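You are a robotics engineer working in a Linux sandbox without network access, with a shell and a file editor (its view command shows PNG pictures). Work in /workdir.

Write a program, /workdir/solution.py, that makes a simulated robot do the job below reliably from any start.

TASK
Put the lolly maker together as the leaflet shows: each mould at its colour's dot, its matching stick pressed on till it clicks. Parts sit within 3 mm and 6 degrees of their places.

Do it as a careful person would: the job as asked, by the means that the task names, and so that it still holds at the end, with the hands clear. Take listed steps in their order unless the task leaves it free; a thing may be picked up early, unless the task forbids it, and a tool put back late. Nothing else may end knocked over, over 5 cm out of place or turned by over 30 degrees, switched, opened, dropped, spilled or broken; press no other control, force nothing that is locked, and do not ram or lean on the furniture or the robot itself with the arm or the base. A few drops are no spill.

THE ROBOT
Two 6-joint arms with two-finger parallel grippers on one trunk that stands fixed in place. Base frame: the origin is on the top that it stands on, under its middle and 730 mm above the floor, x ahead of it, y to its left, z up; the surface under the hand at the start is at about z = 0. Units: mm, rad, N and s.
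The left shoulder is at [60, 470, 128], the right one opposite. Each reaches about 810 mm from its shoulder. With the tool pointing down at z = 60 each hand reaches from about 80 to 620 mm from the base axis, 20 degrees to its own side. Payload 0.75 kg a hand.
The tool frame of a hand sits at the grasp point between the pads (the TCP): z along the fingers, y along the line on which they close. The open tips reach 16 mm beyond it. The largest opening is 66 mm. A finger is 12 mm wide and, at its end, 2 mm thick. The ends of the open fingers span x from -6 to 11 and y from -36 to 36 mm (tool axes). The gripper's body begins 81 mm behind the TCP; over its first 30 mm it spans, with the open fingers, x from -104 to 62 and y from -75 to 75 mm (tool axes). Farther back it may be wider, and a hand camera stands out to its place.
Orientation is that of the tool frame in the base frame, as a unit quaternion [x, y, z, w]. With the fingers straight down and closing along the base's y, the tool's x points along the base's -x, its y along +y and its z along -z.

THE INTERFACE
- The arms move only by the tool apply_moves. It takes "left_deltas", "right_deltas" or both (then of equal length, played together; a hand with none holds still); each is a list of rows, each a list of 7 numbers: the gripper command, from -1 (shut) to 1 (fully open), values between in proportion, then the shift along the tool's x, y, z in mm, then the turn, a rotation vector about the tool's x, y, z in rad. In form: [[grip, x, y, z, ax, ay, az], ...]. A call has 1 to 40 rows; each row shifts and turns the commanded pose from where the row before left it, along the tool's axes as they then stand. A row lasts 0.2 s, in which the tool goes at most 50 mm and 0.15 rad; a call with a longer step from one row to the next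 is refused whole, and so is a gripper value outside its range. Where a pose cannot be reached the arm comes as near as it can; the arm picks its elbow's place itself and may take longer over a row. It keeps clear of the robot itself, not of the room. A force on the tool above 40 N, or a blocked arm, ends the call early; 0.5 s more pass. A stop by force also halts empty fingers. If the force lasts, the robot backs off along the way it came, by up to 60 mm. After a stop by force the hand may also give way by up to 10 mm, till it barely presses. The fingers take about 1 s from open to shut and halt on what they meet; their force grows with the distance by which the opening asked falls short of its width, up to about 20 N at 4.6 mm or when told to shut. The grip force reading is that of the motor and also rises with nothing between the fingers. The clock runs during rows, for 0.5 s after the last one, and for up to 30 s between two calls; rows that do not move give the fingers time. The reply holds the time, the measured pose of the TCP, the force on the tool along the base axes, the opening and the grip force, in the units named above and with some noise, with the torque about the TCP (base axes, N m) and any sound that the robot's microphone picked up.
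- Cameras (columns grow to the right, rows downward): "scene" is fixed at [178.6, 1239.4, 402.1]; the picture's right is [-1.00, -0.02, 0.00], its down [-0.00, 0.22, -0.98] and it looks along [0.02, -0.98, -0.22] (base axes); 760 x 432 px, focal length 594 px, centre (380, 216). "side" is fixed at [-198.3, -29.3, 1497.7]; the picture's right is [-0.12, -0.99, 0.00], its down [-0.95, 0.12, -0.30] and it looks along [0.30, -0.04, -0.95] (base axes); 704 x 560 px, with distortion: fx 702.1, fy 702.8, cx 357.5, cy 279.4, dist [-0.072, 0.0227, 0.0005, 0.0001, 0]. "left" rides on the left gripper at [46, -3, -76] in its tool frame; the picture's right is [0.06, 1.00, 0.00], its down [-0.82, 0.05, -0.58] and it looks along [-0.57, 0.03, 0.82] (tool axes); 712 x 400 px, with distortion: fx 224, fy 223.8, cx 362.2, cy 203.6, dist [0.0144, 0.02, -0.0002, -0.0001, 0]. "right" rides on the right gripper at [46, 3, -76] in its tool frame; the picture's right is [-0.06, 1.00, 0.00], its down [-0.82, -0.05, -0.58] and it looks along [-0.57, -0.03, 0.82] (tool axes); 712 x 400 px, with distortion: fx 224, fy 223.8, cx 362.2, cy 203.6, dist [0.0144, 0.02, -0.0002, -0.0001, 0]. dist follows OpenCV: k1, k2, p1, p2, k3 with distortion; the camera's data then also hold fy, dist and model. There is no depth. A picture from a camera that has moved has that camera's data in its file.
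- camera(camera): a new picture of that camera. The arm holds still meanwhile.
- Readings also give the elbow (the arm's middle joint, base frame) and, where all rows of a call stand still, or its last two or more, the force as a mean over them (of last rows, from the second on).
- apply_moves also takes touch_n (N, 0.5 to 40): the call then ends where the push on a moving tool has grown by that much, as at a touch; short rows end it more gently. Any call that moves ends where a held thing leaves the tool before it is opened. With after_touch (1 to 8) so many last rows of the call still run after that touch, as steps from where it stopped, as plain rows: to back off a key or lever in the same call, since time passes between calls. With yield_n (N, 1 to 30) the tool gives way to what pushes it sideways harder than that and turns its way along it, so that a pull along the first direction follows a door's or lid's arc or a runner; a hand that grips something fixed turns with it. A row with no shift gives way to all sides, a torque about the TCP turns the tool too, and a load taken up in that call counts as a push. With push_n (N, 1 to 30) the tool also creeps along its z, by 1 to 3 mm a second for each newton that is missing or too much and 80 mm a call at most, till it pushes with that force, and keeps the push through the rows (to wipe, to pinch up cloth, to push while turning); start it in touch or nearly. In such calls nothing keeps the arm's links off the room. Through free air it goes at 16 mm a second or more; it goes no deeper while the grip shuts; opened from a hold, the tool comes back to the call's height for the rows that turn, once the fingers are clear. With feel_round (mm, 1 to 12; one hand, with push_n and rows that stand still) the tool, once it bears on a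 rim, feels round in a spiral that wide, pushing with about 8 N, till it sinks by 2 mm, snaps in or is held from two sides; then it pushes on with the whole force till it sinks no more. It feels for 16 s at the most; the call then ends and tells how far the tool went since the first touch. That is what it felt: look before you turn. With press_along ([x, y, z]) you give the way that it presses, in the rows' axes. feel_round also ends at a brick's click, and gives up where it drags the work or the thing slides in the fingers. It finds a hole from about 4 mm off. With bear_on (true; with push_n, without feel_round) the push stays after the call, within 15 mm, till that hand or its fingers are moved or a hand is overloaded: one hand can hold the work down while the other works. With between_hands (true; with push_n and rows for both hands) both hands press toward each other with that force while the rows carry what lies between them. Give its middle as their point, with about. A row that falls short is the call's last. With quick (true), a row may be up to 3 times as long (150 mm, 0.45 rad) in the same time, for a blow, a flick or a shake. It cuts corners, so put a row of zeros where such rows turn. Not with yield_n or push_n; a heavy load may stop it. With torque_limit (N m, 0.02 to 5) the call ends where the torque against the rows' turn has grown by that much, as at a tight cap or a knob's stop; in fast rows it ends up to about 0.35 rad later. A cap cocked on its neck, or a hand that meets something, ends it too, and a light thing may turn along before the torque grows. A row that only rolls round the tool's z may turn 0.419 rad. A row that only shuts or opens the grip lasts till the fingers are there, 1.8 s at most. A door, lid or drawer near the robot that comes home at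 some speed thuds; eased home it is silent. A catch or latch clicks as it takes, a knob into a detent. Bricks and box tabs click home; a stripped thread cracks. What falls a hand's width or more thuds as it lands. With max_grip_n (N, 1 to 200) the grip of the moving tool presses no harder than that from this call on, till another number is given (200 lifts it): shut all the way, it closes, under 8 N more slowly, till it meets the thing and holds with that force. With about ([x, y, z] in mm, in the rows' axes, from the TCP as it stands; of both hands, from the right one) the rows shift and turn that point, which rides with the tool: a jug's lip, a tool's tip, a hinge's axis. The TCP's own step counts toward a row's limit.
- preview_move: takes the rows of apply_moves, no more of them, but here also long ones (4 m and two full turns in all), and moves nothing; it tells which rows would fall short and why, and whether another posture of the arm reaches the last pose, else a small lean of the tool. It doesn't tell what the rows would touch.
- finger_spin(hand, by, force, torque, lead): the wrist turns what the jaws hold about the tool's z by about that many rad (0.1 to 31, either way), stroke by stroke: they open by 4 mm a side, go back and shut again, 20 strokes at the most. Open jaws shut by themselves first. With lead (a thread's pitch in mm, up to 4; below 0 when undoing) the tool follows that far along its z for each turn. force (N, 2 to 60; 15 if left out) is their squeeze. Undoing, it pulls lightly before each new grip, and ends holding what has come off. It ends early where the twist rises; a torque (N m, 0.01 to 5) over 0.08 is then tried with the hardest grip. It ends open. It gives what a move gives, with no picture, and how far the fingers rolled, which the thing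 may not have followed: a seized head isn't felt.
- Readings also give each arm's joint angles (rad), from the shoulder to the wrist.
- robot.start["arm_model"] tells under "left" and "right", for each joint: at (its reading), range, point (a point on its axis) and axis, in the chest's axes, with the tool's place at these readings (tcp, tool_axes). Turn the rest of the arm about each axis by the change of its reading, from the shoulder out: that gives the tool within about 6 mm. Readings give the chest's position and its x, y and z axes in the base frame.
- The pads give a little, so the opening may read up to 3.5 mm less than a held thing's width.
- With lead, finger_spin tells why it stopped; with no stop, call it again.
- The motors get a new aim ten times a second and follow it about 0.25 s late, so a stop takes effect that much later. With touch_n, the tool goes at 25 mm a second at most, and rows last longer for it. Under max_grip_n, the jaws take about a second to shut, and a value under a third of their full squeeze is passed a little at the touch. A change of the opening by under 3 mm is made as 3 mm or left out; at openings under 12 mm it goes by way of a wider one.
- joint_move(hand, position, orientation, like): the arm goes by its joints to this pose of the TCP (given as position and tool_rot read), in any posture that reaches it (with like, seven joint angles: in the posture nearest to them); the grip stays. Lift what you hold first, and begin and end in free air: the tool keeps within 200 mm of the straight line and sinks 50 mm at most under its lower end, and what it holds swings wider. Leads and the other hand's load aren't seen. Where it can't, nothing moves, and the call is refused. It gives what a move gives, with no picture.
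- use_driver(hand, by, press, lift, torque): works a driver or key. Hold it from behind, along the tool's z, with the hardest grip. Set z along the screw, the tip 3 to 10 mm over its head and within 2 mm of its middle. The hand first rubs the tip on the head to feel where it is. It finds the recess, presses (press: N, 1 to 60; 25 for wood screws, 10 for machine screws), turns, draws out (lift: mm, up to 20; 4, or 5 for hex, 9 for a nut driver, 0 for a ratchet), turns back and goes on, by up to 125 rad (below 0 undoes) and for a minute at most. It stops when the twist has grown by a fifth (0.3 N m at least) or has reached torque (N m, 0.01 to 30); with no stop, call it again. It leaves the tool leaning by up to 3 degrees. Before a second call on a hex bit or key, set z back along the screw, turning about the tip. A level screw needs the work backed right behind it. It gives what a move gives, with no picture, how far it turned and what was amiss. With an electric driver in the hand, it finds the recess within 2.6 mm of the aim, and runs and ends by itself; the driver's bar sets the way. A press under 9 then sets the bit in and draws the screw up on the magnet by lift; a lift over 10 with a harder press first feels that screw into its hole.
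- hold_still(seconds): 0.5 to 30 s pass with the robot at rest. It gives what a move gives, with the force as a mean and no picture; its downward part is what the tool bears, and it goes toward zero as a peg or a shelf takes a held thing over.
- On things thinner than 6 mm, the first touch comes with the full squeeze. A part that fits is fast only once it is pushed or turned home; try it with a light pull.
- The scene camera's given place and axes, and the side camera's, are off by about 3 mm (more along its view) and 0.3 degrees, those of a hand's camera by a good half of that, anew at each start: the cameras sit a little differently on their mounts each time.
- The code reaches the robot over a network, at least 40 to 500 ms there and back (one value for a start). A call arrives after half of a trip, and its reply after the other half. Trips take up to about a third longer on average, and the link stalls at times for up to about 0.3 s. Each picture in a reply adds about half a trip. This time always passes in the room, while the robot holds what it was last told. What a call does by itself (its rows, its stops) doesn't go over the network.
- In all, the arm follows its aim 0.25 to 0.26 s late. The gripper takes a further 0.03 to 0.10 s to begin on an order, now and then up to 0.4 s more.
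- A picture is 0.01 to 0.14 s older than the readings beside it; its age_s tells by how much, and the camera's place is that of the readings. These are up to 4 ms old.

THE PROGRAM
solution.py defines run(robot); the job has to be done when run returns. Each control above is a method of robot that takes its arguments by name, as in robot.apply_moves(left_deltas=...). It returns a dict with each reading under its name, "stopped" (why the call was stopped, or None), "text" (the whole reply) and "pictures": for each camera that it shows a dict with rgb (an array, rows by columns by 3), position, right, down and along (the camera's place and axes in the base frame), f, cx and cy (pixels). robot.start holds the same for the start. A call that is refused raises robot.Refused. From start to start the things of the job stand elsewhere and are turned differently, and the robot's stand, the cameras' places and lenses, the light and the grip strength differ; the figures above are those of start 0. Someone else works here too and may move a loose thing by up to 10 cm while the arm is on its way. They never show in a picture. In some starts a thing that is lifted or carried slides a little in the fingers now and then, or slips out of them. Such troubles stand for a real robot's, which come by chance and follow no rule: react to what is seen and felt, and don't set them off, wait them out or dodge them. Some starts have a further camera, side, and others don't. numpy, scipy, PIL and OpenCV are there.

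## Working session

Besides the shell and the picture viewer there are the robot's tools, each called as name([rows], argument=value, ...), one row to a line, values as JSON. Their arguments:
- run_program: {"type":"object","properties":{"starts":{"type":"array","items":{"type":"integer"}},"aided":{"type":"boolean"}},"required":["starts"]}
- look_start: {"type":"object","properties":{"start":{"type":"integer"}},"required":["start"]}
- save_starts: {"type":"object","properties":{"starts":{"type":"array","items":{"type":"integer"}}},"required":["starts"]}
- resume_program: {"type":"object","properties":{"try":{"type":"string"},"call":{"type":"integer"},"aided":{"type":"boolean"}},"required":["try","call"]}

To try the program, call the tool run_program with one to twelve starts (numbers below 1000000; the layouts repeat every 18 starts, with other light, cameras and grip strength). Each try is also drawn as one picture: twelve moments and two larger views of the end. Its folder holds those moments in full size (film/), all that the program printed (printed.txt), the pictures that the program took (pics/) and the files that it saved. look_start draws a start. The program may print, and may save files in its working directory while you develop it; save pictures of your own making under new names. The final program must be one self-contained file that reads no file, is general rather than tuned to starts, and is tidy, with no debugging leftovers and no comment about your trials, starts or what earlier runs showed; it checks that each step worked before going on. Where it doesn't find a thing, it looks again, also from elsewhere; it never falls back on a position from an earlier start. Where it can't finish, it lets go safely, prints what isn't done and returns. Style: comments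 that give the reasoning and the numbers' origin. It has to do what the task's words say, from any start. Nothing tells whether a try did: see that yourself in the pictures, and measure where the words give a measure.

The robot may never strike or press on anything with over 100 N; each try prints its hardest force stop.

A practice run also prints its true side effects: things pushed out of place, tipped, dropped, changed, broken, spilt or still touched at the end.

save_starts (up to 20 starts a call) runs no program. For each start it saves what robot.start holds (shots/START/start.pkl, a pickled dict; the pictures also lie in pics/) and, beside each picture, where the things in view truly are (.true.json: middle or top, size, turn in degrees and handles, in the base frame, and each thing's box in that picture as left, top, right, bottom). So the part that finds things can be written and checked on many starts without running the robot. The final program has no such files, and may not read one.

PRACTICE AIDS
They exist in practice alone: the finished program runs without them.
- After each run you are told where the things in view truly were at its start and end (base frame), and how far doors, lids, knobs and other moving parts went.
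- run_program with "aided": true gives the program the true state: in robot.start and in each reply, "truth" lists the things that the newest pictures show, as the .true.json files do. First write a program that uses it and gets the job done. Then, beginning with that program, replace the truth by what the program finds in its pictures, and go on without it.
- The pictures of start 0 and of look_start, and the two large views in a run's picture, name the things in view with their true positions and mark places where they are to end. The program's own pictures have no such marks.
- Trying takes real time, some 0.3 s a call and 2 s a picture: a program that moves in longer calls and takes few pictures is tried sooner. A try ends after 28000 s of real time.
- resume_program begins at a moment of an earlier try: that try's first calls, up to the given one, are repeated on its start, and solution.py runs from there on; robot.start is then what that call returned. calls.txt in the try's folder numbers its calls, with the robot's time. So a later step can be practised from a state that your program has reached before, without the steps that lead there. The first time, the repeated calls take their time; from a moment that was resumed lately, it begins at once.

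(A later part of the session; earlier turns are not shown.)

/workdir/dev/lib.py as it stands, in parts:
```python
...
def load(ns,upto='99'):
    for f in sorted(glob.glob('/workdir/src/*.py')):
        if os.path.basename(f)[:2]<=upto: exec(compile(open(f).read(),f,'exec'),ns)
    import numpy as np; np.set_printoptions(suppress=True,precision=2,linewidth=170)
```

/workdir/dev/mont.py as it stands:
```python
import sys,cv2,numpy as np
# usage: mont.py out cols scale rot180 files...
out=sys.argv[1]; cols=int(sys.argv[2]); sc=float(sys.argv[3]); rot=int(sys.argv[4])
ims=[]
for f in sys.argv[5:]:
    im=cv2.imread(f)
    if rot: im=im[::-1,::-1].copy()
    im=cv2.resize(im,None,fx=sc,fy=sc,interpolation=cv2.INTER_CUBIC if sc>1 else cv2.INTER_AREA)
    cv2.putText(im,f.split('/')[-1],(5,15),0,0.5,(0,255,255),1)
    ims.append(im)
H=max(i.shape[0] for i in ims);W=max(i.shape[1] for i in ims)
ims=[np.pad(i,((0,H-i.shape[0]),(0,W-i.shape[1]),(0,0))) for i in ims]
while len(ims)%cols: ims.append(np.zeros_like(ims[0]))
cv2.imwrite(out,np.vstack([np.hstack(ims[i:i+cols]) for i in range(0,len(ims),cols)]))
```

View /workdir/v/a.png

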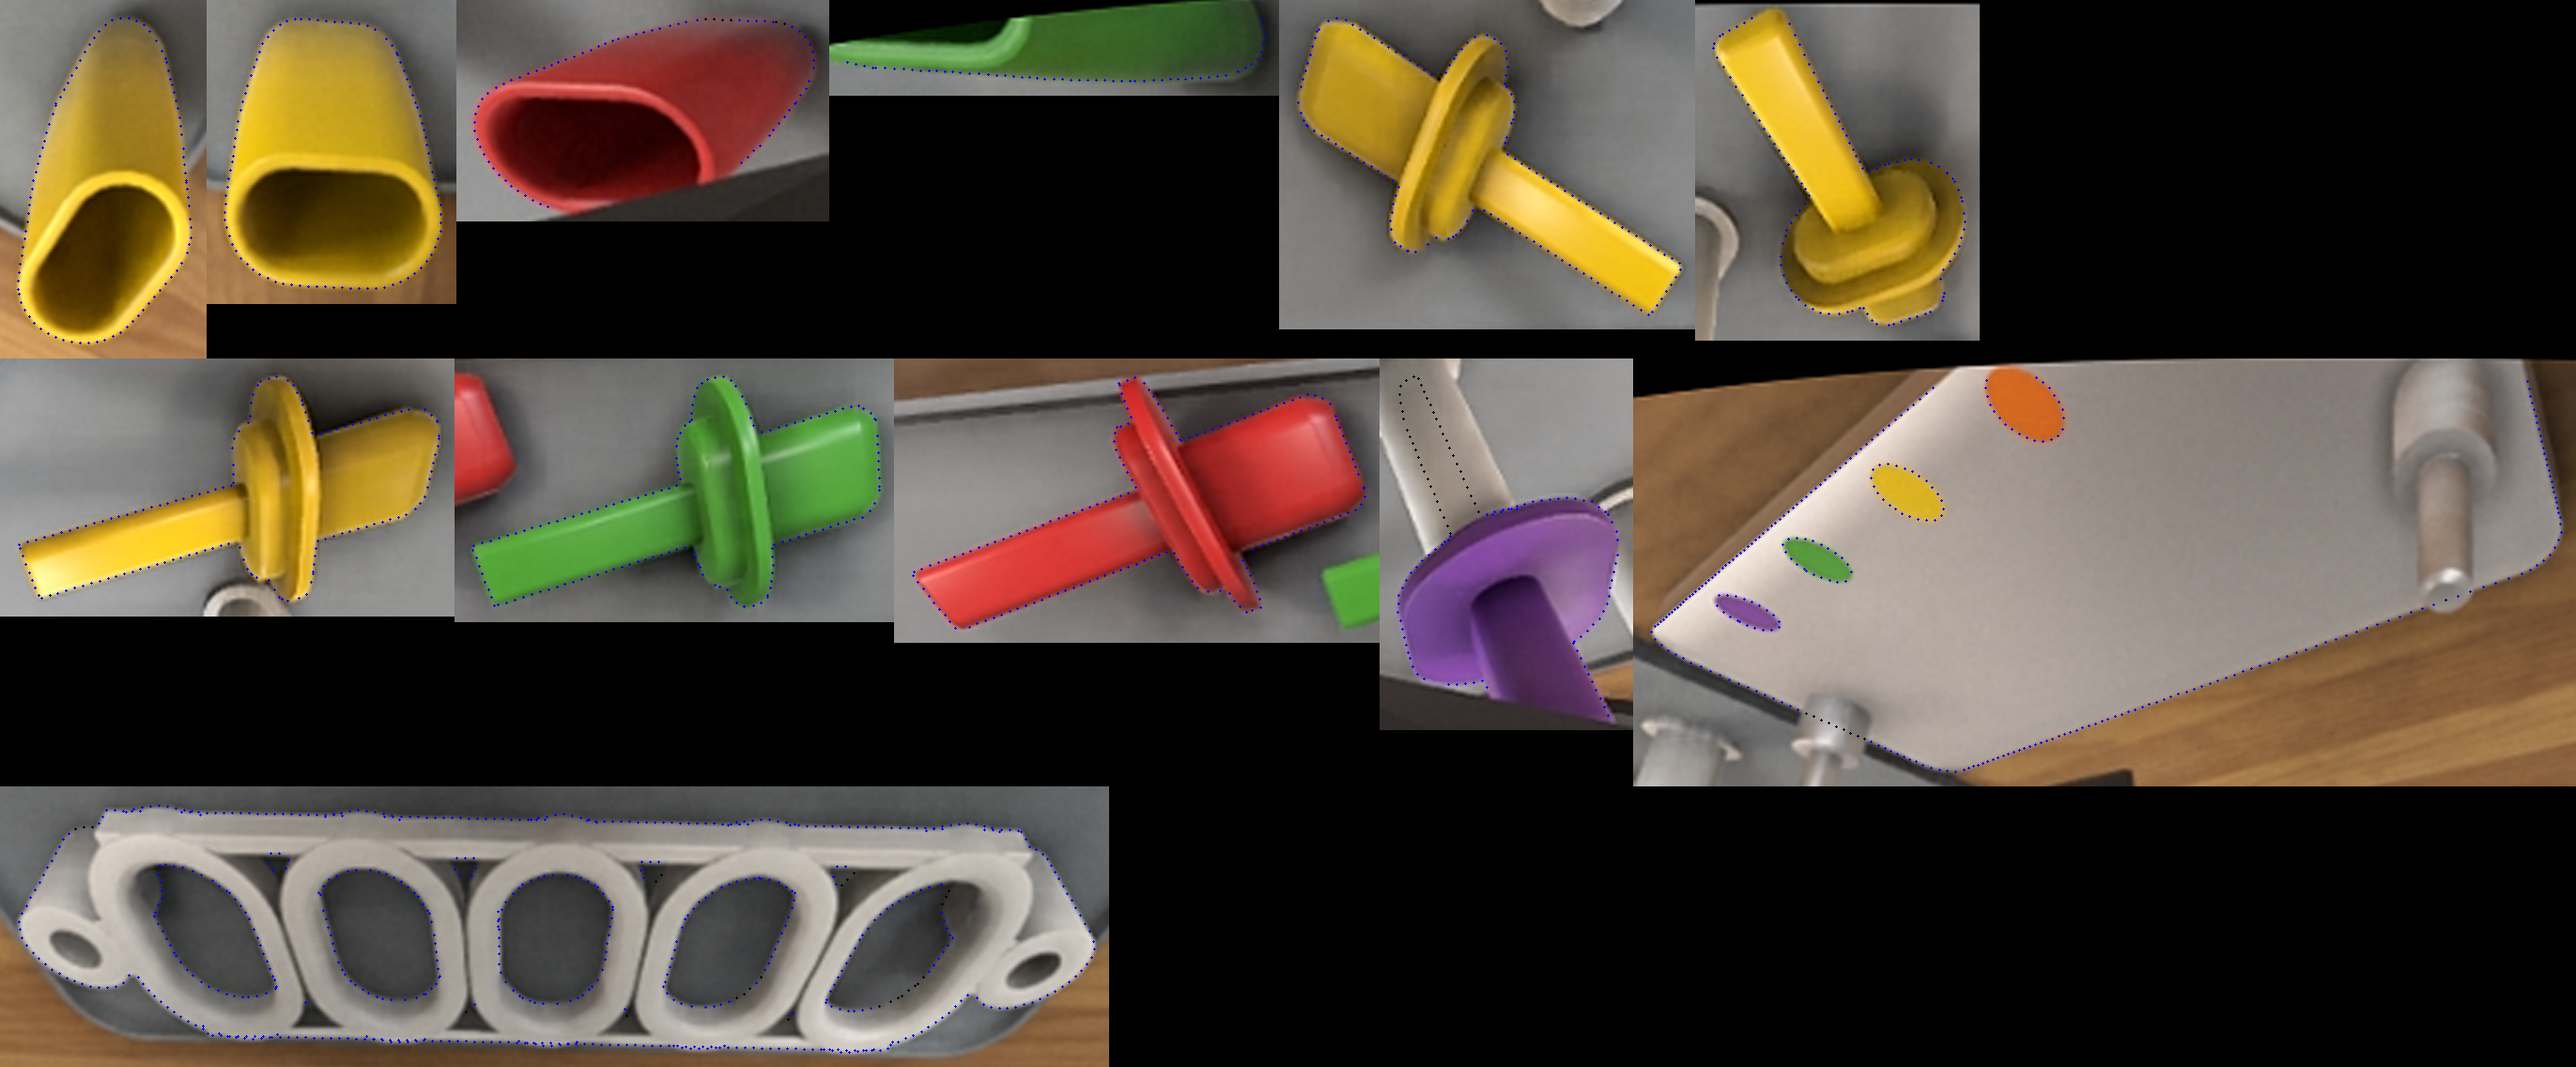

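View /workdir/start0/pics/000_side.png

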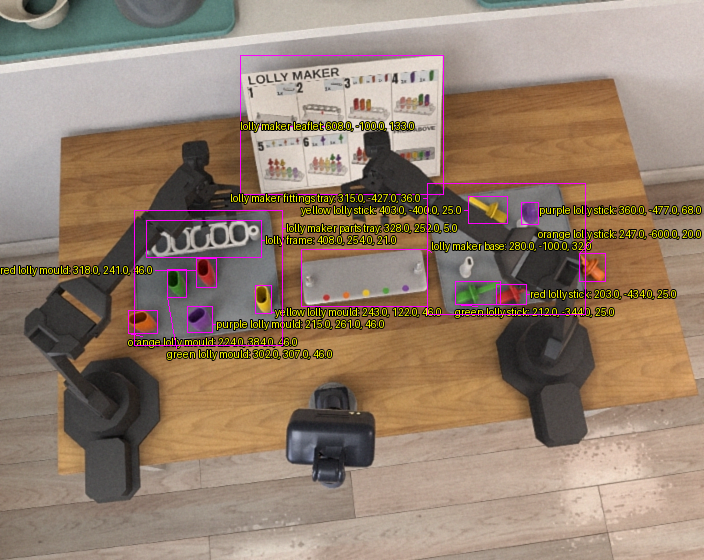

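```bash
cd /workdir; cat v/truth.txt | head -150
```

```text
-- 0
   base [280.0, -100.0, 32.0] [274.0, 100.0, 64.0] -90.0 0 [0.0, 64.0] 
   frame [408.0, 254.0, 21.0] [266.0, 59.0, 32.0] -89.0 0 [5.0, 37.0] 
   red mould [318.0, 241.0, 46.0] [27.0, 43.0, 82.0] -90.0 0 [5.0, 87.0] 
   orange mould [224.0, 384.0, 46.0] [27.0, 43.0, 82.0] -171.0 0 [5.0, 87.0] 
   yellow mould [243.0, 122.0, 46.0] [27.0, 43.0, 82.0] 89.0 0 [5.0, 87.0] 
   green mould [302.0, 307.0, 46.0] [27.0, 43.0, 82.0] -89.0 0 [5.0, 87.0] 
   purple mould [215.0, 261.0, 46.0] [27.0, 43.0, 82.0] 34.0 0 [5.0, 87.0] 
   red stick [203.0, -434.0, 25.0] [33.0, 49.0, 100.0] 104.0 108 [-6.0, 57.0] 
   orange stick [247.0, -600.0, 20.0] [33.0, 49.0, 100.0] -134.0 108 [-11.0, 52.0] 
   yellow stick [403.0, -400.0, 25.0] [33.0, 49.0, 100.0] -121.0 108 [-6.0, 57.0] 
   green stick [212.0, -344.0, 25.0] [33.0, 49.0, 100.0] 99.0 108 [-6.0, 57.0] 
   purple stick [360.0, -477.0, 68.0] [33.0, 49.0, 100.0] -89.0 0 [18.0, 118.0] 
   parts tray [328.0, 252.0, 5.0] [320.0, 280.0, 9.0] -89.0 0 [0.0, 9.0] 
   leaflet [608.0, -100.0, 133.0] [420.0, 193.0, 265.0] -91.0 0 [0.0, 265.0] 
   fittings tray [315.0, -427.0, 36.0] [320.0, 280.0, 71.0] -89.0 0 [0.0, 71.0] 
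-- 1
   base [322.0, -98.0, 32.0] [274.0, 100.0, 64.0] -91.0 0 [0.0, 64.0] 
   frame [410.0, 215.0, 21.0] [266.0, 59.0, 32.0] -90.0 0 [5.0, 37.0] 
   red mould [305.0, 160.0, 46.0] [27.0, 43.0, 82.0] -90.0 0 [5.0, 87.0] 
   orange mould [215.0, 289.0, 46.0] [27.0, 43.0, 82.0] -126.0 0 [5.0, 87.0] 
   yellow mould [171.0, 114.0, 41.0] [27.0, 43.0, 82.0] 141.0 0 [0.0, 82.0] 
   green mould [305.0, 270.0, 46.0] [27.0, 43.0, 82.0] -90.0 0 [5.0, 87.0] 
   purple mould [153.0, 206.0, 41.0] [27.0, 43.0, 82.0] -39.0 0 [0.0, 82.0] 
   red stick [239.0, -410.0, 25.0] [33.0, 49.0, 100.0] -67.0 108 [-6.0, 57.0] 
   orange stick [290.0, -594.0, 20.0] [33.0, 49.0, 100.0] -109.0 108 [-11.0, 52.0] 
   yellow stick [354.0, -391.0, 25.0] [33.0, 49.0, 100.0] -88.0 108 [-6.0, 57.0] 
   green stick [272.0, -288.0, 24.0] [33.0, 49.0, 100.0] 156.0 103 [-3.0, 52.0] 
   purple stick [434.0, -496.0, 25.0] [33.0, 49.0, 100.0] 160.0 108 [-6.0, 57.0] 
   parts tray [330.0, 215.0, 5.0] [320.0, 280.0, 9.0] -90.0 0 [0.0, 9.0] 
   fittings tray [328.0, -422.0, 36.0] [320.0, 280.0, 71.0] -91.0 0 [0.0, 71.0] 
   leaflet [593.0, -75.0, 133.0] [420.0, 193.0, 265.0] -88.0 0 [0.0, 265.0] 
-- 2
   base [265.0, -101.0, 32.0] [274.0, 100.0, 64.0] -88.0 0 [0.0, 64.0] 
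   frame [490.0, 198.0, 19.0] [266.0, 59.0, 32.0] -164.0 1 [0.0, 38.0] 
   red mould [305.0, 194.0, 46.0] [27.0, 43.0, 82.0] 176.0 0 [5.0, 87.0] 
   orange mould [166.0, 330.0, 41.0] [27.0, 43.0, 82.0] 116.0 0 [0.0, 82.0] 
   yellow mould [245.0, 144.0, 46.0] [27.0, 43.0, 82.0] 38.0 0 [5.0, 87.0] 
   green mould [346.0, 294.0, 46.0] [27.0, 43.0, 82.0] -81.0 0 [5.0, 87.0] 
   purple mould [209.0, 223.0, 46.0] [27.0, 43.0, 82.0] 171.0 0 [5.0, 87.0] 
   red stick [276.0, -460.0, 68.0] [33.0, 49.0, 100.0] -92.0 0 [18.0, 118.0] 
   orange stick [217.0, -603.0, 26.0] [33.0, 49.0, 100.0] -109.0 117 [-11.0, 63.0] 
   yellow stick [405.0, -408.0, 25.0] [33.0, 49.0, 100.0] -125.0 108 [-6.0, 57.0] 
   green stick [255.0, -374.0, 25.0] [33.0, 49.0, 100.0] 145.0 108 [-6.0, 57.0] 
   purple stick [406.0, -492.0, 25.0] [33.0, 49.0, 100.0] -96.0 108 [-6.0, 57.0] 
   parts tray [330.0, 215.0, 5.0] [320.0, 280.0, 9.0] -90.0 0 [0.0, 9.0] 
   leaflet [608.0, -136.0, 133.0] [420.0, 193.0, 265.0] -92.0 0 [0.0, 265.0] 
   fittings tray [321.0, -462.0, 36.0] [320.0, 280.0, 71.0] -92.0 0 [0.0, 71.0] 
-- 3
   base [280.0, 0.0, 32.0] [274.0, 100.0, 64.0] -90.0 0 [0.0, 64.0] 
   frame [398.0, 407.0, 19.0] [266.0, 59.0, 32.0] 89.0 1 [0.0, 38.0] 
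   red mould [327.0, 274.0, 46.0] [27.0, 43.0, 82.0] -165.0 0 [5.0, 87.0] 
   orange mould [146.0, 305.0, 41.0] [27.0, 43.0, 82.0] 18.0 0 [0.0, 82.0] 
   yellow mould [242.0, 232.0, 46.0] [27.0, 43.0, 82.0] -136.0 0 [5.0, 87.0] 
   green mould [327.0, 355.0, 46.0] [27.0, 43.0, 82.0] 60.0 0 [5.0, 87.0] 
   purple mould [263.0, 328.0, 46.0] [27.0, 43.0, 82.0] 100.0 0 [5.0, 87.0] 
   red stick [163.0, -349.0, 20.0] [33.0, 49.0, 100.0] -101.0 108 [-11.0, 52.0] 
   orange stick [238.0, -482.0, 25.0] [33.0, 49.0, 100.0] 116.0 108 [-6.0, 57.0] 
   yellow stick [354.0, -281.0, 25.0] [33.0, 49.0, 100.0] -128.0 108 [-6.0, 57.0] 
   green stick [207.0, -227.0, 26.0] [33.0, 49.0, 100.0] 150.0 117 [-11.0, 63.0] 
   purple stick [332.0, -462.0, 25.0] [33.0, 49.0, 100.0] -62.0 108 [-6.0, 57.0] 
   parts tray [330.0, 315.0, 5.0] [320.0, 280.0, 9.0] -90.0 0 [0.0, 9.0] 
   leaflet [598.0, 19.0, 133.0] [420.0, 193.0, 265.0] -88.0 0 [0.0, 265.0] 
   fittings tray [325.0, -361.0, 36.0] [320.0, 280.0, 71.0] -92.0 0 [0.0, 71.0] 
-- 4
   base [280.0, -100.0, 32.0] [274.0, 100.0, 64.0] -90.0 0 [0.0, 64.0] 
   frame [433.0, 353.0, 19.0] [266.0, 59.0, 32.0] 69.0 1 [0.0, 38.0] 
   red mould [308.0, 186.0, 46.0] [27.0, 43.0, 82.0] -87.0 0 [5.0, 87.0] 
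   orange mould [162.0, 238.0, 41.0] [27.0, 43.0, 82.0] -178.0 0 [0.0, 82.0] 
   yellow mould [289.0, 125.0, 46.0] [27.0, 43.0, 82.0] 132.0 0 [5.0, 87.0] 
   green mould [316.0, 274.0, 46.0] [27.0, 43.0, 82.0] 1.0 0 [5.0, 87.0] 
   purple mould [224.0, 244.0, 46.0] [27.0, 43.0, 82.0] 172.0 0 [5.0, 87.0] 
   red stick [294.0, -390.0, 25.0] [33.0, 49.0, 100.0] -167.0 108 [-6.0, 57.0] 
   orange stick [259.0, -537.0, 25.0] [33.0, 49.0, 100.0] 62.0 108 [-6.0, 57.0] 
   yellow stick [409.0, -344.0, 25.0] [33.0, 49.0, 100.0] -165.0 108 [-6.0, 57.0] 
   green stick [245.0, -316.0, 25.0] [33.0, 49.0, 100.0] -155.0 108 [-6.0, 57.0] 
   purple stick [394.0, -435.0, 25.0] [33.0, 49.0, 100.0] -48.0 108 [-6.0, 57.0] 
   parts tray [330.0, 242.0, 5.0] [320.0, 280.0, 9.0] -87.0 0 [0.0, 9.0] 
   fittings tray [337.0, -426.0, 36.0] [320.0, 280.0, 71.0] -89.0 0 [0.0, 71.0] 
   leaflet [613.0, -31.0, 133.0] [420.0, 193.0, 265.0] -90.0 0 [0.0, 265.0] 
-- 5
   base [280.0, -100.0, 32.0] [274.0, 100.0, 64.0] -90.0 0 [0.0, 64.0] 
   frame [441.0, 211.0, 21.0] [266.0, 59.0, 32.0] -87.0 0 [5.0, 37.0] 
   red mould [340.0, 183.0, 46.0] [27.0, 43.0, 82.0] -74.0 0 [5.0, 87.0] 
   orange mould [290.0, 337.0, 46.0] [27.0, 43.0, 82.0] 83.0 0 [5.0, 87.0] 
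   yellow mould [231.0, 151.0, 46.0] [27.0, 43.0, 82.0] 99.0 0 [5.0, 87.0] 
   green mould [311.0, 289.0, 46.0] [27.0, 43.0, 82.0] -94.0 0 [5.0, 87.0] 
   purple mould [217.0, 244.0, 46.0] [27.0, 43.0, 82.0] -163.0 0 [5.0, 87.0] 
   red stick [248.0, -463.0, 25.0] [33.0, 49.0, 100.0] -70.0 108 [-6.0, 57.0] 
   orange stick [223.0, -538.0, 25.0] [33.0, 49.0, 100.0] -67.0 108 [-6.0, 57.0] 
   yellow stick [418.0, -392.0, 25.0] [33.0, 49.0, 100.0] 52.0 108 [-6.0, 57.0] 
   green stick [193.0, -365.0, 20.0] [33.0, 49.0, 100.0] 165.0 108 [-11.0, 52.0] 
   purple stick [378.0, -511.0, 68.0] [33.0, 49.0, 100.0] -91.0 0 [18.0, 118.0] 
   parts tray [332.0, 232.0, 5.0] [320.0, 280.0, 9.0] -94.0 0 [0.0, 9.0] 
   leaflet [605.0, -124.0, 133.0] [420.0, 193.0, 265.0] -92.0 0 [0.0, 265.0] 
   fittings tray [334.0, -460.0, 36.0] [320.0, 280.0, 71.0] -91.0 0 [0.0, 71.0] 
-- 6
   base [280.0, -100.0, 32.0] [274.0, 100.0, 64.0] -90.0 0 [0.0, 64.0] 
   frame [399.0, 122.0, 19.0] [266.0, 59.0, 32.0] 80.0 1 [0.0, 38.0] 
   red mould [309.0, 170.0, 46.0] [27.0, 43.0, 82.0] -90.0 0 [5.0, 87.0] 
   orange mould [226.0, 303.0, 46.0] [27.0, 43.0, 82.0] -67.0 0 [5.0, 87.0] 
   yellow mould [282.0, 99.0, 46.0] [27.0, 43.0, 82.0] -172.0 0 [5.0, 87.0] 
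   green mould [308.0, 280.0, 46.0] [27.0, 43.0, 82.0] -90.0 0 [5.0, 87.0] 
   purple mould [158.0, 226.0, 41.0] [27.0, 43.0, 82.0] 75.0 0 [0.0, 82.0] 
   orange stick [204.0, -525.0, 25.0] [33.0, 49.0, 100.0] 117.0 108 [-6.0, 57.0] 
   yellow stick [372.0, -417.0, 25.0] [33.0, 49.0, 100.0] -106.0 108 [-6.0, 57.0] 
   green stick [200.0, -350.0, 25.0] [33.0, 49.0, 100.0] -114.0 108 [-6.0, 57.0] 
   purple stick [406.0, -487.0, 24.0] [33.0, 49.0, 100.0] 38.0 102 [-3.0, 51.0] 
   parts tray [334.0, 225.0, 5.0] [320.0, 280.0, 9.0] -90.0 0 [0.0, 9.0] 
   leaflet [614.0, -74.0, 133.0] [420.0, 193.0, 265.0] -89.0 0 [0.0, 265.0] 
   fittings tray [305.0, -439.0, 36.0] [320.0, 280.0, 71.0] -86.0 0 [0.0, 71.0] 
-- 7
   base [294.0, -102.0, 32.0] [274.0, 100.0, 64.0] -91.0 0 [0.0, 64.0] 
   frame [397.0, 261.0, 21.0] [266.0, 59.0, 32.0] -83.0 0 [5.0, 37.0] 
   red mould [313.0, 194.0, 46.0] [27.0, 43.0, 82.0] -149.0 0 [5.0, 87.0] 
   orange mould [192.0, 305.0, 46.0] [27.0, 43.0, 82.0] -48.0 0 [5.0, 87.0] 
   yellow mould [262.0, 104.0, 46.0] [27.0, 43.0, 82.0] -25.0 0 [5.0, 87.0] 
   green mould [326.0, 268.0, 46.0] [27.0, 43.0, 82.0] -67.0 0 [5.0, 87.0] 
   purple mould [227.0, 223.0, 46.0] [27.0, 43.0, 82.0] -47.0 0 [5.0, 87.0] 
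   red stick [252.0, -373.0, 25.0] [33.0, 49.0, 100.0] 79.0 108 [-6.0, 57.0] 
   orange stick [260.0, -540.0, 25.0] [33.0, 49.0, 100.0] 101.0 108 [-6.0, 57.0] 
   yellow stick [429.0, -341.0, 25.0] [33.0, 49.0, 100.0] 63.0 108 [-6.0, 57.0] 
   green stick [245.0, -286.0, 25.0] [33.0, 49.0, 100.0] -131.0 108 [-6.0, 57.0] 
   purple stick [426.0, -465.0, 25.0] [33.0, 49.0, 100.0] 34.0 108 [-6.0, 57.0] 
   parts tray [318.0, 251.0, 5.0] [320.0, 280.0, 9.0] -83.0 0 [0.0, 9.0] 
   leaflet [607.0, -65.0, 133.0] [420.0, 193.0, 265.0] -93.0 0 [0.0, 265.0] 
   fittings tray [337.0, -418.0, 36.0] [320.0, 280.0, 71.0] -91.0 0 [0.0, 71.0] 
-- 8
   base [342.0, -173.0, 32.0] [274.0, 100.0, 64.0] -92.0 0 [0.0, 64.0] 
   frame [430.0, 204.0, 21.0] [266.0, 59.0, 32.0] 98.0 0 [5.0, 37.0] 
   red mould [353.0, 132.0, 46.0] [27.0, 43.0, 82.0] 0.0 0 [5.0, 87.0] 
   orange mould [218.0, 332.0, 46.0] [27.0, 43.0, 82.0] 121.0 0 [5.0, 87.0] 
   yellow mould [260.0, 83.0, 46.0] [27.0, 43.0, 82.0] -86.0 0 [5.0, 87.0] 
   green mould [299.0, 251.0, 46.0] [27.0, 43.0, 82.0] -86.0 0 [5.0, 87.0] 
   purple mould [218.0, 229.0, 46.0] [27.0, 43.0, 82.0] 128.0 0 [5.0, 87.0] 
   red stick [255.0, -510.0, 26.0] [33.0, 49.0, 100.0] -49.0 109 [-8.0, 60.0] 
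   orange stick [338.0, -557.0, 25.0] [33.0, 49.0, 100.0] 21.0 108 [-6.0, 57.0] 
   yellow stick [429.0, -440.0, 68.0] [33.0, 49.0, 100.0] -92.0 0 [18.0, 118.0] 
   green stick [310.0, -356.0, 22.0] [33.0, 49.0, 100.0] 66.0 91 [4.0, 40.0] 
   purple stick [465.0, -534.0, 25.0] [33.0, 49.0, 100.0] 46.0 108 [-6.0, 57.0] 
   parts tray [327.0, 198.0, 5.0] [320.0, 280.0, 9.0] -86.0 0 [0.0, 9.0] 
   leaflet [615.0, -74.0, 133.0] [420.0, 193.0, 265.0] -89.0 0 [0.0, 265.0] 
   fittings tray [383.0, -489.0, 36.0] [320.0, 280.0, 71.0] -92.0 0 [0.0, 71.0] 
-- 9
   base [265.0, -240.0, 32.0] [274.0, 100.0, 64.0] -87.0 0 [0.0, 64.0] 
   frame [430.0, 212.0, 19.0] [266.0, 59.0, 32.0] -53.0 1 [0.0, 38.0] 
   red mould [283.0, 91.0, 46.0] [27.0, 43.0, 82.0] 70.0 0 [5.0, 87.0] 
   orange mould [195.0, 315.0, 46.0] [27.0, 43.0, 82.0] 31.0 0 [5.0, 87.0] 
   yellow mould [193.0, 74.0, 46.0] [27.0, 43.0, 82.0] -91.0 0 [5.0, 87.0] 
   green mould [271.0, 241.0, 46.0] [27.0, 43.0, 82.0] 169.0 0 [5.0, 87.0] 
```

```bash
cd /workdir; ls -la v | head -50; sed -n 150,300p v/truth.txt
```

```text
total 25620
drwxr-xr-x 2 agent agent    4096 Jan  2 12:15 .
drwxr-xr-x 9 agent agent    4096 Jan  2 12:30 ..
-rw-r--r-- 1 agent agent 1902616 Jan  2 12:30 a.png
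-rw-r--r-- 1 agent agent 3652969 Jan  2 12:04 b.png
-rw-r--r-- 1 agent agent    4237 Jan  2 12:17 s0.txt
-rw-r--r-- 1 agent agent 3178780 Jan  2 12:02 scene0.png
-rw-r--r-- 1 agent agent 3185124 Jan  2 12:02 scene1.png
-rw-r--r-- 1 agent agent 2990078 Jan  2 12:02 scene2.png
-rw-r--r-- 1 agent agent 3760051 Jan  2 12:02 side0.png
-rw-r--r-- 1 agent agent 3782990 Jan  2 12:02 side1.png
-rw-r--r-- 1 agent agent 3731244 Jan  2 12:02 side2.png
-rw-r--r-- 1 agent agent   20919 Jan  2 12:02 truth.txt
   green mould [271.0, 241.0, 46.0] [27.0, 43.0, 82.0] 169.0 0 [5.0, 87.0] 
   purple mould [167.0, 192.0, 46.0] [27.0, 43.0, 82.0] -21.0 0 [5.0, 87.0] 
   red stick [206.0, -559.0, 26.0] [33.0, 49.0, 100.0] 159.0 117 [-11.0, 63.0] 
   orange stick [217.0, -666.0, 25.0] [33.0, 49.0, 100.0] 19.0 108 [-6.0, 57.0] 
   yellow stick [383.0, -454.0, 25.0] [33.0, 49.0, 100.0] -40.0 108 [-6.0, 57.0] 
   green stick [225.0, -432.0, 25.0] [33.0, 49.0, 100.0] -63.0 108 [-6.0, 57.0] 
   purple stick [398.0, -577.0, 25.0] [33.0, 49.0, 100.0] -22.0 108 [-6.0, 57.0] 
   parts tray [269.0, 183.0, 5.0] [320.0, 280.0, 9.0] -91.0 0 [0.0, 9.0] 
   leaflet [537.0, -151.0, 133.0] [420.0, 193.0, 265.0] -93.0 0 [0.0, 265.0] 
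   fittings tray [329.0, -553.0, 36.0] [320.0, 280.0, 71.0] -87.0 0 [0.0, 71.0] 
-- 10
   base [280.0, -50.0, 32.0] [274.0, 100.0, 64.0] -90.0 0 [0.0, 64.0] 
   frame [410.0, 265.0, 21.0] [266.0, 59.0, 32.0] -90.0 0 [5.0, 37.0] 
   red mould [326.0, 193.0, 46.0] [27.0, 43.0, 82.0] -81.0 0 [5.0, 87.0] 
   orange mould [149.0, 341.0, 41.0] [27.0, 43.0, 82.0] 19.0 0 [0.0, 82.0] 
   yellow mould [158.0, 161.0, 41.0] [27.0, 43.0, 82.0] -98.0 0 [0.0, 82.0] 
   green mould [330.0, 309.0, 46.0] [27.0, 43.0, 82.0] 118.0 0 [5.0, 87.0] 
   purple mould [248.0, 287.0, 46.0] [27.0, 43.0, 82.0] -2.0 0 [5.0, 87.0] 
   red stick [276.0, -338.0, 25.0] [33.0, 49.0, 100.0] -175.0 108 [-6.0, 57.0] 
   orange stick [301.0, -561.0, 20.0] [33.0, 49.0, 100.0] -128.0 108 [-11.0, 52.0] 
   yellow stick [430.0, -292.0, 24.0] [33.0, 49.0, 100.0] 46.0 103 [-3.0, 51.0] 
   green stick [229.0, -287.0, 25.0] [33.0, 49.0, 100.0] -105.0 108 [-6.0, 57.0] 
   purple stick [421.0, -426.0, 25.0] [33.0, 49.0, 100.0] -151.0 108 [-6.0, 57.0] 
   parts tray [330.0, 265.0, 5.0] [320.0, 280.0, 9.0] -90.0 0 [0.0, 9.0] 
   leaflet [594.0, 33.0, 133.0] [420.0, 193.0, 265.0] -87.0 0 [0.0, 265.0] 
   fittings tray [331.0, -369.0, 36.0] [320.0, 280.0, 71.0] -89.0 0 [0.0, 71.0] 
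-- 11
   base [280.0, -100.0, 32.0] [274.0, 100.0, 64.0] -90.0 0 [0.0, 64.0] 
   frame [404.0, 87.0, 19.0] [266.0, 59.0, 32.0] -93.0 1 [0.0, 38.0] 
   red mould [311.0, 178.0, 46.0] [27.0, 43.0, 82.0] -90.0 0 [5.0, 87.0] 
   orange mould [148.0, 323.0, 41.0] [27.0, 43.0, 82.0] 48.0 0 [0.0, 82.0] 
   yellow mould [159.0, 160.0, 41.0] [27.0, 43.0, 82.0] 162.0 0 [0.0, 82.0] 
   green mould [302.0, 247.0, 46.0] [27.0, 43.0, 82.0] 34.0 0 [5.0, 87.0] 
   purple mould [238.0, 222.0, 46.0] [27.0, 43.0, 82.0] -107.0 0 [5.0, 87.0] 
   red stick [230.0, -420.0, 25.0] [33.0, 49.0, 100.0] 41.0 108 [-6.0, 57.0] 
   orange stick [230.0, -603.0, 25.0] [33.0, 49.0, 100.0] 134.0 103 [-5.0, 55.0] 
   yellow stick [420.0, -388.0, 25.0] [33.0, 49.0, 100.0] 100.0 108 [-6.0, 57.0] 
   green stick [282.0, -326.0, 24.0] [33.0, 49.0, 100.0] 29.0 104 [-4.0, 52.0] 
   purple stick [315.0, -503.0, 25.0] [33.0, 49.0, 100.0] 90.0 108 [-6.0, 57.0] 
   parts tray [336.0, 233.0, 5.0] [320.0, 280.0, 9.0] -90.0 0 [0.0, 9.0] 
   leaflet [603.0, -91.0, 133.0] [420.0, 193.0, 265.0] -89.0 0 [0.0, 265.0] 
   fittings tray [333.0, -454.0, 36.0] [320.0, 280.0, 71.0] -89.0 0 [0.0, 71.0] 
-- 12
   base [280.0, -100.0, 32.0] [274.0, 100.0, 64.0] -90.0 0 [0.0, 64.0] 
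   frame [411.0, 310.0, 19.0] [266.0, 59.0, 32.0] -75.0 1 [0.0, 38.0] 
   red mould [325.0, 126.0, 46.0] [27.0, 43.0, 82.0] 125.0 0 [5.0, 87.0] 
   orange mould [211.0, 300.0, 46.0] [27.0, 43.0, 82.0] -82.0 0 [5.0, 87.0] 
   yellow mould [152.0, 129.0, 41.0] [27.0, 43.0, 82.0] -3.0 0 [0.0, 82.0] 
   green mould [305.0, 270.0, 46.0] [27.0, 43.0, 82.0] -90.0 0 [5.0, 87.0] 
   purple mould [262.0, 166.0, 46.0] [27.0, 43.0, 82.0] 87.0 0 [5.0, 87.0] 
   red stick [249.0, -461.0, 25.0] [33.0, 49.0, 100.0] 108.0 108 [-6.0, 57.0] 
   orange stick [274.0, -571.0, 22.0] [33.0, 49.0, 100.0] 143.0 93 [3.0, 42.0] 
   yellow stick [419.0, -383.0, 25.0] [33.0, 49.0, 100.0] 47.0 108 [-6.0, 57.0] 
   green stick [218.0, -325.0, 25.0] [33.0, 49.0, 100.0] -102.0 108 [-6.0, 57.0] 
   purple stick [430.0, -513.0, 24.0] [33.0, 49.0, 100.0] 28.0 103 [-3.0, 52.0] 
   parts tray [330.0, 215.0, 5.0] [320.0, 280.0, 9.0] -90.0 0 [0.0, 9.0] 
   leaflet [600.0, -130.0, 133.0] [420.0, 193.0, 265.0] -88.0 0 [0.0, 265.0] 
   fittings tray [323.0, -438.0, 36.0] [320.0, 280.0, 71.0] -93.0 0 [0.0, 71.0] 
-- 13
   base [283.0, -149.0, 32.0] [274.0, 100.0, 64.0] -91.0 0 [0.0, 64.0] 
   frame [494.0, 234.0, 19.0] [266.0, 59.0, 32.0] 12.0 1 [0.0, 38.0] 
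   red mould [318.0, 167.0, 46.0] [27.0, 43.0, 82.0] -90.0 0 [5.0, 87.0] 
   orange mould [245.0, 300.0, 46.0] [27.0, 43.0, 82.0] -178.0 0 [5.0, 87.0] 
   yellow mould [247.0, 87.0, 46.0] [27.0, 43.0, 82.0] 151.0 0 [5.0, 87.0] 
   green mould [317.0, 277.0, 46.0] [27.0, 43.0, 82.0] -90.0 0 [5.0, 87.0] 
   purple mould [233.0, 236.0, 46.0] [27.0, 43.0, 82.0] -55.0 0 [5.0, 87.0] 
   red stick [264.0, -436.0, 22.0] [33.0, 49.0, 100.0] -16.0 92 [4.0, 40.0] 
   orange stick [237.0, -548.0, 25.0] [33.0, 49.0, 100.0] -127.0 108 [-6.0, 57.0] 
   yellow stick [421.0, -407.0, 25.0] [33.0, 49.0, 100.0] -105.0 108 [-6.0, 57.0] 
   green stick [213.0, -339.0, 25.0] [33.0, 49.0, 100.0] -50.0 108 [-6.0, 57.0] 
   purple stick [343.0, -503.0, 25.0] [33.0, 49.0, 100.0] -170.0 108 [-6.0, 57.0] 
   parts tray [343.0, 222.0, 5.0] [320.0, 280.0, 9.0] -90.0 0 [0.0, 9.0] 
   leaflet [610.0, -89.0, 133.0] [420.0, 193.0, 265.0] -92.0 0 [0.0, 265.0] 
   fittings tray [330.0, -465.0, 36.0] [320.0, 280.0, 71.0] -91.0 0 [0.0, 71.0] 
-- 14
   base [280.0, -100.0, 32.0] [274.0, 100.0, 64.0] -90.0 0 [0.0, 64.0] 
   frame [469.0, 243.0, 19.0] [266.0, 59.0, 32.0] -48.0 1 [0.0, 38.0] 
   red mould [305.0, 160.0, 46.0] [27.0, 43.0, 82.0] -90.0 0 [5.0, 87.0] 
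   orange mould [213.0, 325.0, 46.0] [27.0, 43.0, 82.0] 4.0 0 [5.0, 87.0] 
   yellow mould [288.0, 84.0, 46.0] [27.0, 43.0, 82.0] 144.0 0 [5.0, 87.0] 
   green mould [305.0, 270.0, 46.0] [27.0, 43.0, 82.0] -90.0 0 [5.0, 87.0] 
   purple mould [157.0, 187.0, 41.0] [27.0, 43.0, 82.0] 78.0 0 [0.0, 82.0] 
   red stick [209.0, -437.0, 24.0] [33.0, 49.0, 100.0] -137.0 103 [-3.0, 51.0] 
   orange stick [215.0, -610.0, 20.0] [33.0, 49.0, 100.0] -25.0 108 [-11.0, 52.0] 
   yellow stick [327.0, -401.0, 25.0] [33.0, 49.0, 100.0] 159.0 108 [-6.0, 57.0] 
   green stick [142.0, -314.0, 20.0] [33.0, 49.0, 100.0] 120.0 108 [-11.0, 52.0] 
   purple stick [300.0, -507.0, 25.0] [33.0, 49.0, 100.0] 82.0 108 [-6.0, 57.0] 
   parts tray [330.0, 215.0, 5.0] [320.0, 280.0, 9.0] -90.0 0 [0.0, 9.0] 
   leaflet [595.0, -100.0, 133.0] [420.0, 193.0, 265.0] -90.0 0 [0.0, 265.0] 
   fittings tray [309.0, -431.0, 36.0] [320.0, 280.0, 71.0] -89.0 0 [0.0, 71.0] 
-- 15
   base [280.0, -100.0, 32.0] [274.0, 100.0, 64.0] -90.0 0 [0.0, 64.0] 
   frame [440.0, 163.0, 19.0] [266.0, 59.0, 32.0] -97.0 1 [0.0, 38.0] 
   red mould [340.0, 157.0, 46.0] [27.0, 43.0, 82.0] -152.0 0 [5.0, 87.0] 
   orange mould [267.0, 315.0, 46.0] [27.0, 43.0, 82.0] -105.0 0 [5.0, 87.0] 
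   yellow mould [150.0, 125.0, 41.0] [27.0, 43.0, 82.0] -63.0 0 [0.0, 82.0] 
   green mould [333.0, 276.0, 46.0] [27.0, 43.0, 82.0] -63.0 0 [5.0, 87.0] 
   purple mould [206.0, 232.0, 46.0] [27.0, 43.0, 82.0] 21.0 0 [5.0, 87.0] 
   red stick [226.0, -448.0, 25.0] [33.0, 49.0, 100.0] -29.0 108 [-6.0, 57.0] 
   orange stick [213.0, -534.0, 25.0] [33.0, 49.0, 100.0] -73.0 108 [-6.0, 57.0] 
   yellow stick [379.0, -304.0, 26.0] [33.0, 49.0, 100.0] 75.0 117 [-11.0, 63.0] 
   green stick [162.0, -272.0, 20.0] [33.0, 49.0, 100.0] -86.0 108 [-11.0, 52.0] 
   purple stick [316.0, -469.0, 25.0] [33.0, 49.0, 100.0] -145.0 108 [-6.0, 57.0] 
   parts tray [330.0, 215.0, 5.0] [320.0, 280.0, 9.0] -90.0 0 [0.0, 9.0] 
   leaflet [604.0, -96.0, 133.0] [420.0, 193.0, 265.0] -89.0 0 [0.0, 265.0] 
   fittings tray [308.0, -443.0, 36.0] [320.0, 280.0, 71.0] -95.0 0 [0.0, 71.0] 
-- 16
   base [285.0, -103.0, 32.0] [274.0, 100.0, 64.0] -90.0 0 [0.0, 64.0] 
   frame [475.0, 285.0, 16.0] [266.0, 59.0, 32.0] 104.0 0 [0.0, 32.0] 
   red mould [327.0, 148.0, 46.0] [27.0, 43.0, 82.0] 135.0 0 [5.0, 87.0] 
   orange mould [220.0, 331.0, 46.0] [27.0, 43.0, 82.0] -80.0 0 [5.0, 87.0] 
   yellow mould [242.0, 124.0, 46.0] [27.0, 43.0, 82.0] -54.0 0 [5.0, 87.0] 
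   green mould [324.0, 304.0, 46.0] [27.0, 43.0, 82.0] 174.0 0 [5.0, 87.0] 
   purple mould [146.0, 253.0, 41.0] [27.0, 43.0, 82.0] -124.0 0 [0.0, 82.0] 
   red stick [237.0, -428.0, 25.0] [33.0, 49.0, 100.0] -71.0 108 [-6.0, 57.0] 
   orange stick [273.0, -509.0, 22.0] [33.0, 49.0, 100.0] -126.0 93 [3.0, 41.0] 
   yellow stick [396.0, -396.0, 25.0] [33.0, 49.0, 100.0] -141.0 108 [-6.0, 57.0] 
   green stick [217.0, -365.0, 25.0] [33.0, 49.0, 100.0] 147.0 108 [-6.0, 57.0] 
   purple stick [418.0, -475.0, 25.0] [33.0, 49.0, 100.0] -140.0 108 [-6.0, 57.0] 
   parts tray [330.0, 215.0, 5.0] [320.0, 280.0, 9.0] -90.0 0 [0.0, 9.0] 
   leaflet [609.0, -109.0, 133.0] [420.0, 193.0, 265.0] -91.0 0 [0.0, 265.0] 
   fittings tray [316.0, -437.0, 36.0] [320.0, 280.0, 71.0] -82.0 0 [0.0, 71.0] 
-- 17
   base [280.0, -100.0, 32.0] [274.0, 100.0, 64.0] -90.0 0 [0.0, 64.0] 
   frame [409.0, 282.0, 19.0] [266.0, 59.0, 32.0] -99.0 1 [0.0, 38.0] 
   red mould [314.0, 164.0, 46.0] [27.0, 43.0, 82.0] -89.0 0 [5.0, 87.0] 
   orange mould [260.0, 328.0, 46.0] [27.0, 43.0, 82.0] -89.0 0 [5.0, 87.0] 
   yellow mould [245.0, 113.0, 46.0] [27.0, 43.0, 82.0] 87.0 0 [5.0, 87.0] 
   green mould [311.0, 274.0, 46.0] [27.0, 43.0, 82.0] -89.0 0 [5.0, 87.0] 
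   purple mould [237.0, 180.0, 46.0] [27.0, 43.0, 82.0] -163.0 0 [5.0, 87.0] 
   red stick [212.0, -405.0, 25.0] [33.0, 49.0, 100.0] -56.0 108 [-6.0, 57.0] 
   orange stick [246.0, -574.0, 27.0] [33.0, 49.0, 100.0] 99.0 110 [-12.0, 67.0] 
   yellow stick [355.0, -379.0, 25.0] [33.0, 49.0, 100.0] 151.0 108 [-6.0, 57.0] 
   green stick [243.0, -335.0, 25.0] [33.0, 49.0, 100.0] -52.0 108 [-6.0, 57.0] 
   purple stick [391.0, -501.0, 25.0] [33.0, 49.0, 100.0] 2.0 108 [-6.0, 57.0] 
   parts tray [338.0, 220.0, 5.0] [320.0, 280.0, 9.0] -89.0 0 [0.0, 9.0] 
   leaflet [596.0, -101.0, 133.0] [420.0, 193.0, 265.0] -89.0 0 [0.0, 265.0] 
   fittings tray [331.0, -419.0, 36.0] [320.0, 280.0, 71.0] -90.0 0 [0.0, 71.0] 
```

```bash
cd /workdir; ls runs/002_start0/pics | head -40; cat dev/e1.py; ls start0 start0/pics; python3 -c "
import json;d=json.load(open('shots/0/pics/000_side.true.json'));print(json.dumps(d)[:2500])"
```

```text
000_left.json
000_left.png
000_right.json
000_right.png
000_scene.json
000_scene.png
000_side.json
000_side.png
002_right.json
002_right.png
006_right.json
006_right.png
008_right.json
008_right.png
010_right.json
010_right.png
013_right.json
013_right.png
015_right.json
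015_right.png
017_right.json
017_right.png
020_right.json
020_right.png
024_right.json
024_right.png
026_right.json
026_right.png
028_right.json
028_right.png
031_left.json
031_left.png
033_left.json
033_left.png
035_left.json
035_left.png
def run(robot):
    R=Arm(robot,'right'); L=Arm(robot,'left')
    LOG.append(dict(tag='start',reply=robot.start))
    r=R.go([330,-138,250],ori()); print(r['text']); print(r.keys())
    r=R.look('a'); print(r['text']); print(r.keys()); print(r.get('truth'))
    for y,z,x in [(0,260,500),(-170,260,500),(-170,170,440),(0,170,440)]:
        if y==0 and z==260: L.go([330,330,250],ori())
        R.go([x,y,z],ori(0,45)); R.look('leaf')
    R.go([330,-100,200],ori(0,-20)); R.look('base')
    R.go([300,-100,130],ori(0,-20)); R.look('base')
    R.go([260,-100,110],ori(0,0)); R.look('base')
    R.go([300,-200,200],ori(0,0))
    R.go([350,-420,260],ori(0,-20)); R.look('sticks')
    R.go([400,-400,110],ori(0,0)); R.look('sticks')
    R.go([350,-400,160],ori(0,0)); R.look('sticks')
    L.go([350,260,260],ori(0,-20)); L.look('moulds')
    L.go([420,254,120],ori(0,0)); L.look('frame')
    L.go([320,254,160],ori(0,0)); L.look('mould')
    save()
start0:
pics

start0/pics:
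000_left.json
000_left.png
000_right.json
000_right.png
000_scene.json
000_scene.png
000_side.json
000_side.png
{"time_s": 0.0, "things": [{"name": "lolly maker base", "centre": [280.0, -100.0, 32.0], "size": [274.0, 100.0, 64.0], "yaw": -90.0, "tilt": 0, "foot_top_z": [0.0, 64.0], "box": [301, 249, 427, 306]}, {"name": "lolly frame", "centre": [408.0, 254.0, 21.0], "size": [266.0, 59.0, 32.0], "yaw": -89.0, "tilt": 0, "foot_top_z": [5.0, 37.0], "box": [146, 220, 261, 257]}, {"name": "red lolly mould", "centre": [318.0, 241.0, 46.0], "size": [27.0, 43.0, 82.0], "yaw": -90.0, "tilt": 0, "foot_top_z": [5.0, 87.0], "box": [196, 258, 216, 287]}, {"name": "orange lolly mould", "centre": [224.0, 384.0, 46.0], "size": [27.0, 43.0, 82.0], "yaw": -171.0, "tilt": 0, "foot_top_z": [5.0, 87.0], "box": [128, 310, 157, 333]}, {"name": "yellow lolly mould", "centre": [243.0, 122.0, 46.0], "size": [27.0, 43.0, 82.0], "yaw": 89.0, "tilt": 0, "foot_top_z": [5.0, 87.0], "box": [255, 285, 271, 313]}, {"name": "green lolly mould", "centre": [302.0, 307.0, 46.0], "size": [27.0, 43.0, 82.0], "yaw": -89.0, "tilt": 0, "foot_top_z": [5.0, 87.0], "box": [167, 269, 186, 297]}, {"name": "purple lolly mould", "centre": [215.0, 261.0, 46.0], "size": [27.0, 43.0, 82.0], "yaw": 34.0, "tilt": 0, "foot_top_z": [5.0, 87.0], "box": [187, 306, 212, 332]}, {"name": "red lolly stick", "centre": [203.0, -434.0, 25.0], "size": [33.0, 49.0, 100.0], "yaw": 104.0, "tilt": 108, "foot_top_z": [-6.0, 57.0], "box": [496, 284, 526, 304]}, {"name": "orange lolly stick", "centre": [247.0, -600.0, 20.0], "size": [33.0, 49.0, 100.0], "yaw": -134.0, "tilt": 108, "foot_top_z": [-11.0, 52.0], "box": [579, 253, 605, 281]}, {"name": "yellow lolly stick", "centre": [403.0, -400.0, 25.0], "size": [33.0, 49.0, 100.0], "yaw": -121.0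, "tilt": 108, "foot_top_z": [-6.0, 57.0], "box": [468, 196, 507, 223]}, {"name": "green lolly stick", "centre": [212.0, -344.0, 25.0], "size": [33.0, 49.0, 100.0], "yaw": 99.0, "tilt": 108, "foot_top_z": [-6.0, 57.0], "box": [455, 281, 500, 304]}, {"name": "purple lolly stick", "centre": [360.0, -477.0, 68.0], "size": [33.0, 49.0, 100.0], "yaw": -89.0, "tilt": 0, "foot_top_z": [18.0, 118.0], "box": [521, 202, 538, 224]}, {"name": "lolly maker parts tray", "centre": [328.0, 252.0, 5.0], "size": [320.0, 280.0, 9.0], "yaw": -89.0, "tilt": 0, "foot_top_z": [0.0, 9.0], "box": [134, 210, 282, 345]}, {"name": "lolly maker leaflet", "centre": [608.0, -100.0, 133.0], "size": [420.0, 193.0, 265.0], "yaw": -91.0, "tilt": 0, "foot_top_z": [0.0, 265.0], "box": [240, 55, 443, 194]}, {"name": "lolly maker fittings
```

```bash
cd /workdir; python3 dev/mont.py v/b.png 2 1.6 1 runs/002_start0/pics/010_right.png runs/002_start0/pics/013_right.png runs/002_start0/pics/006_right.png runs/002_start0/pics/017_right.png
```

```text
(no output)
```

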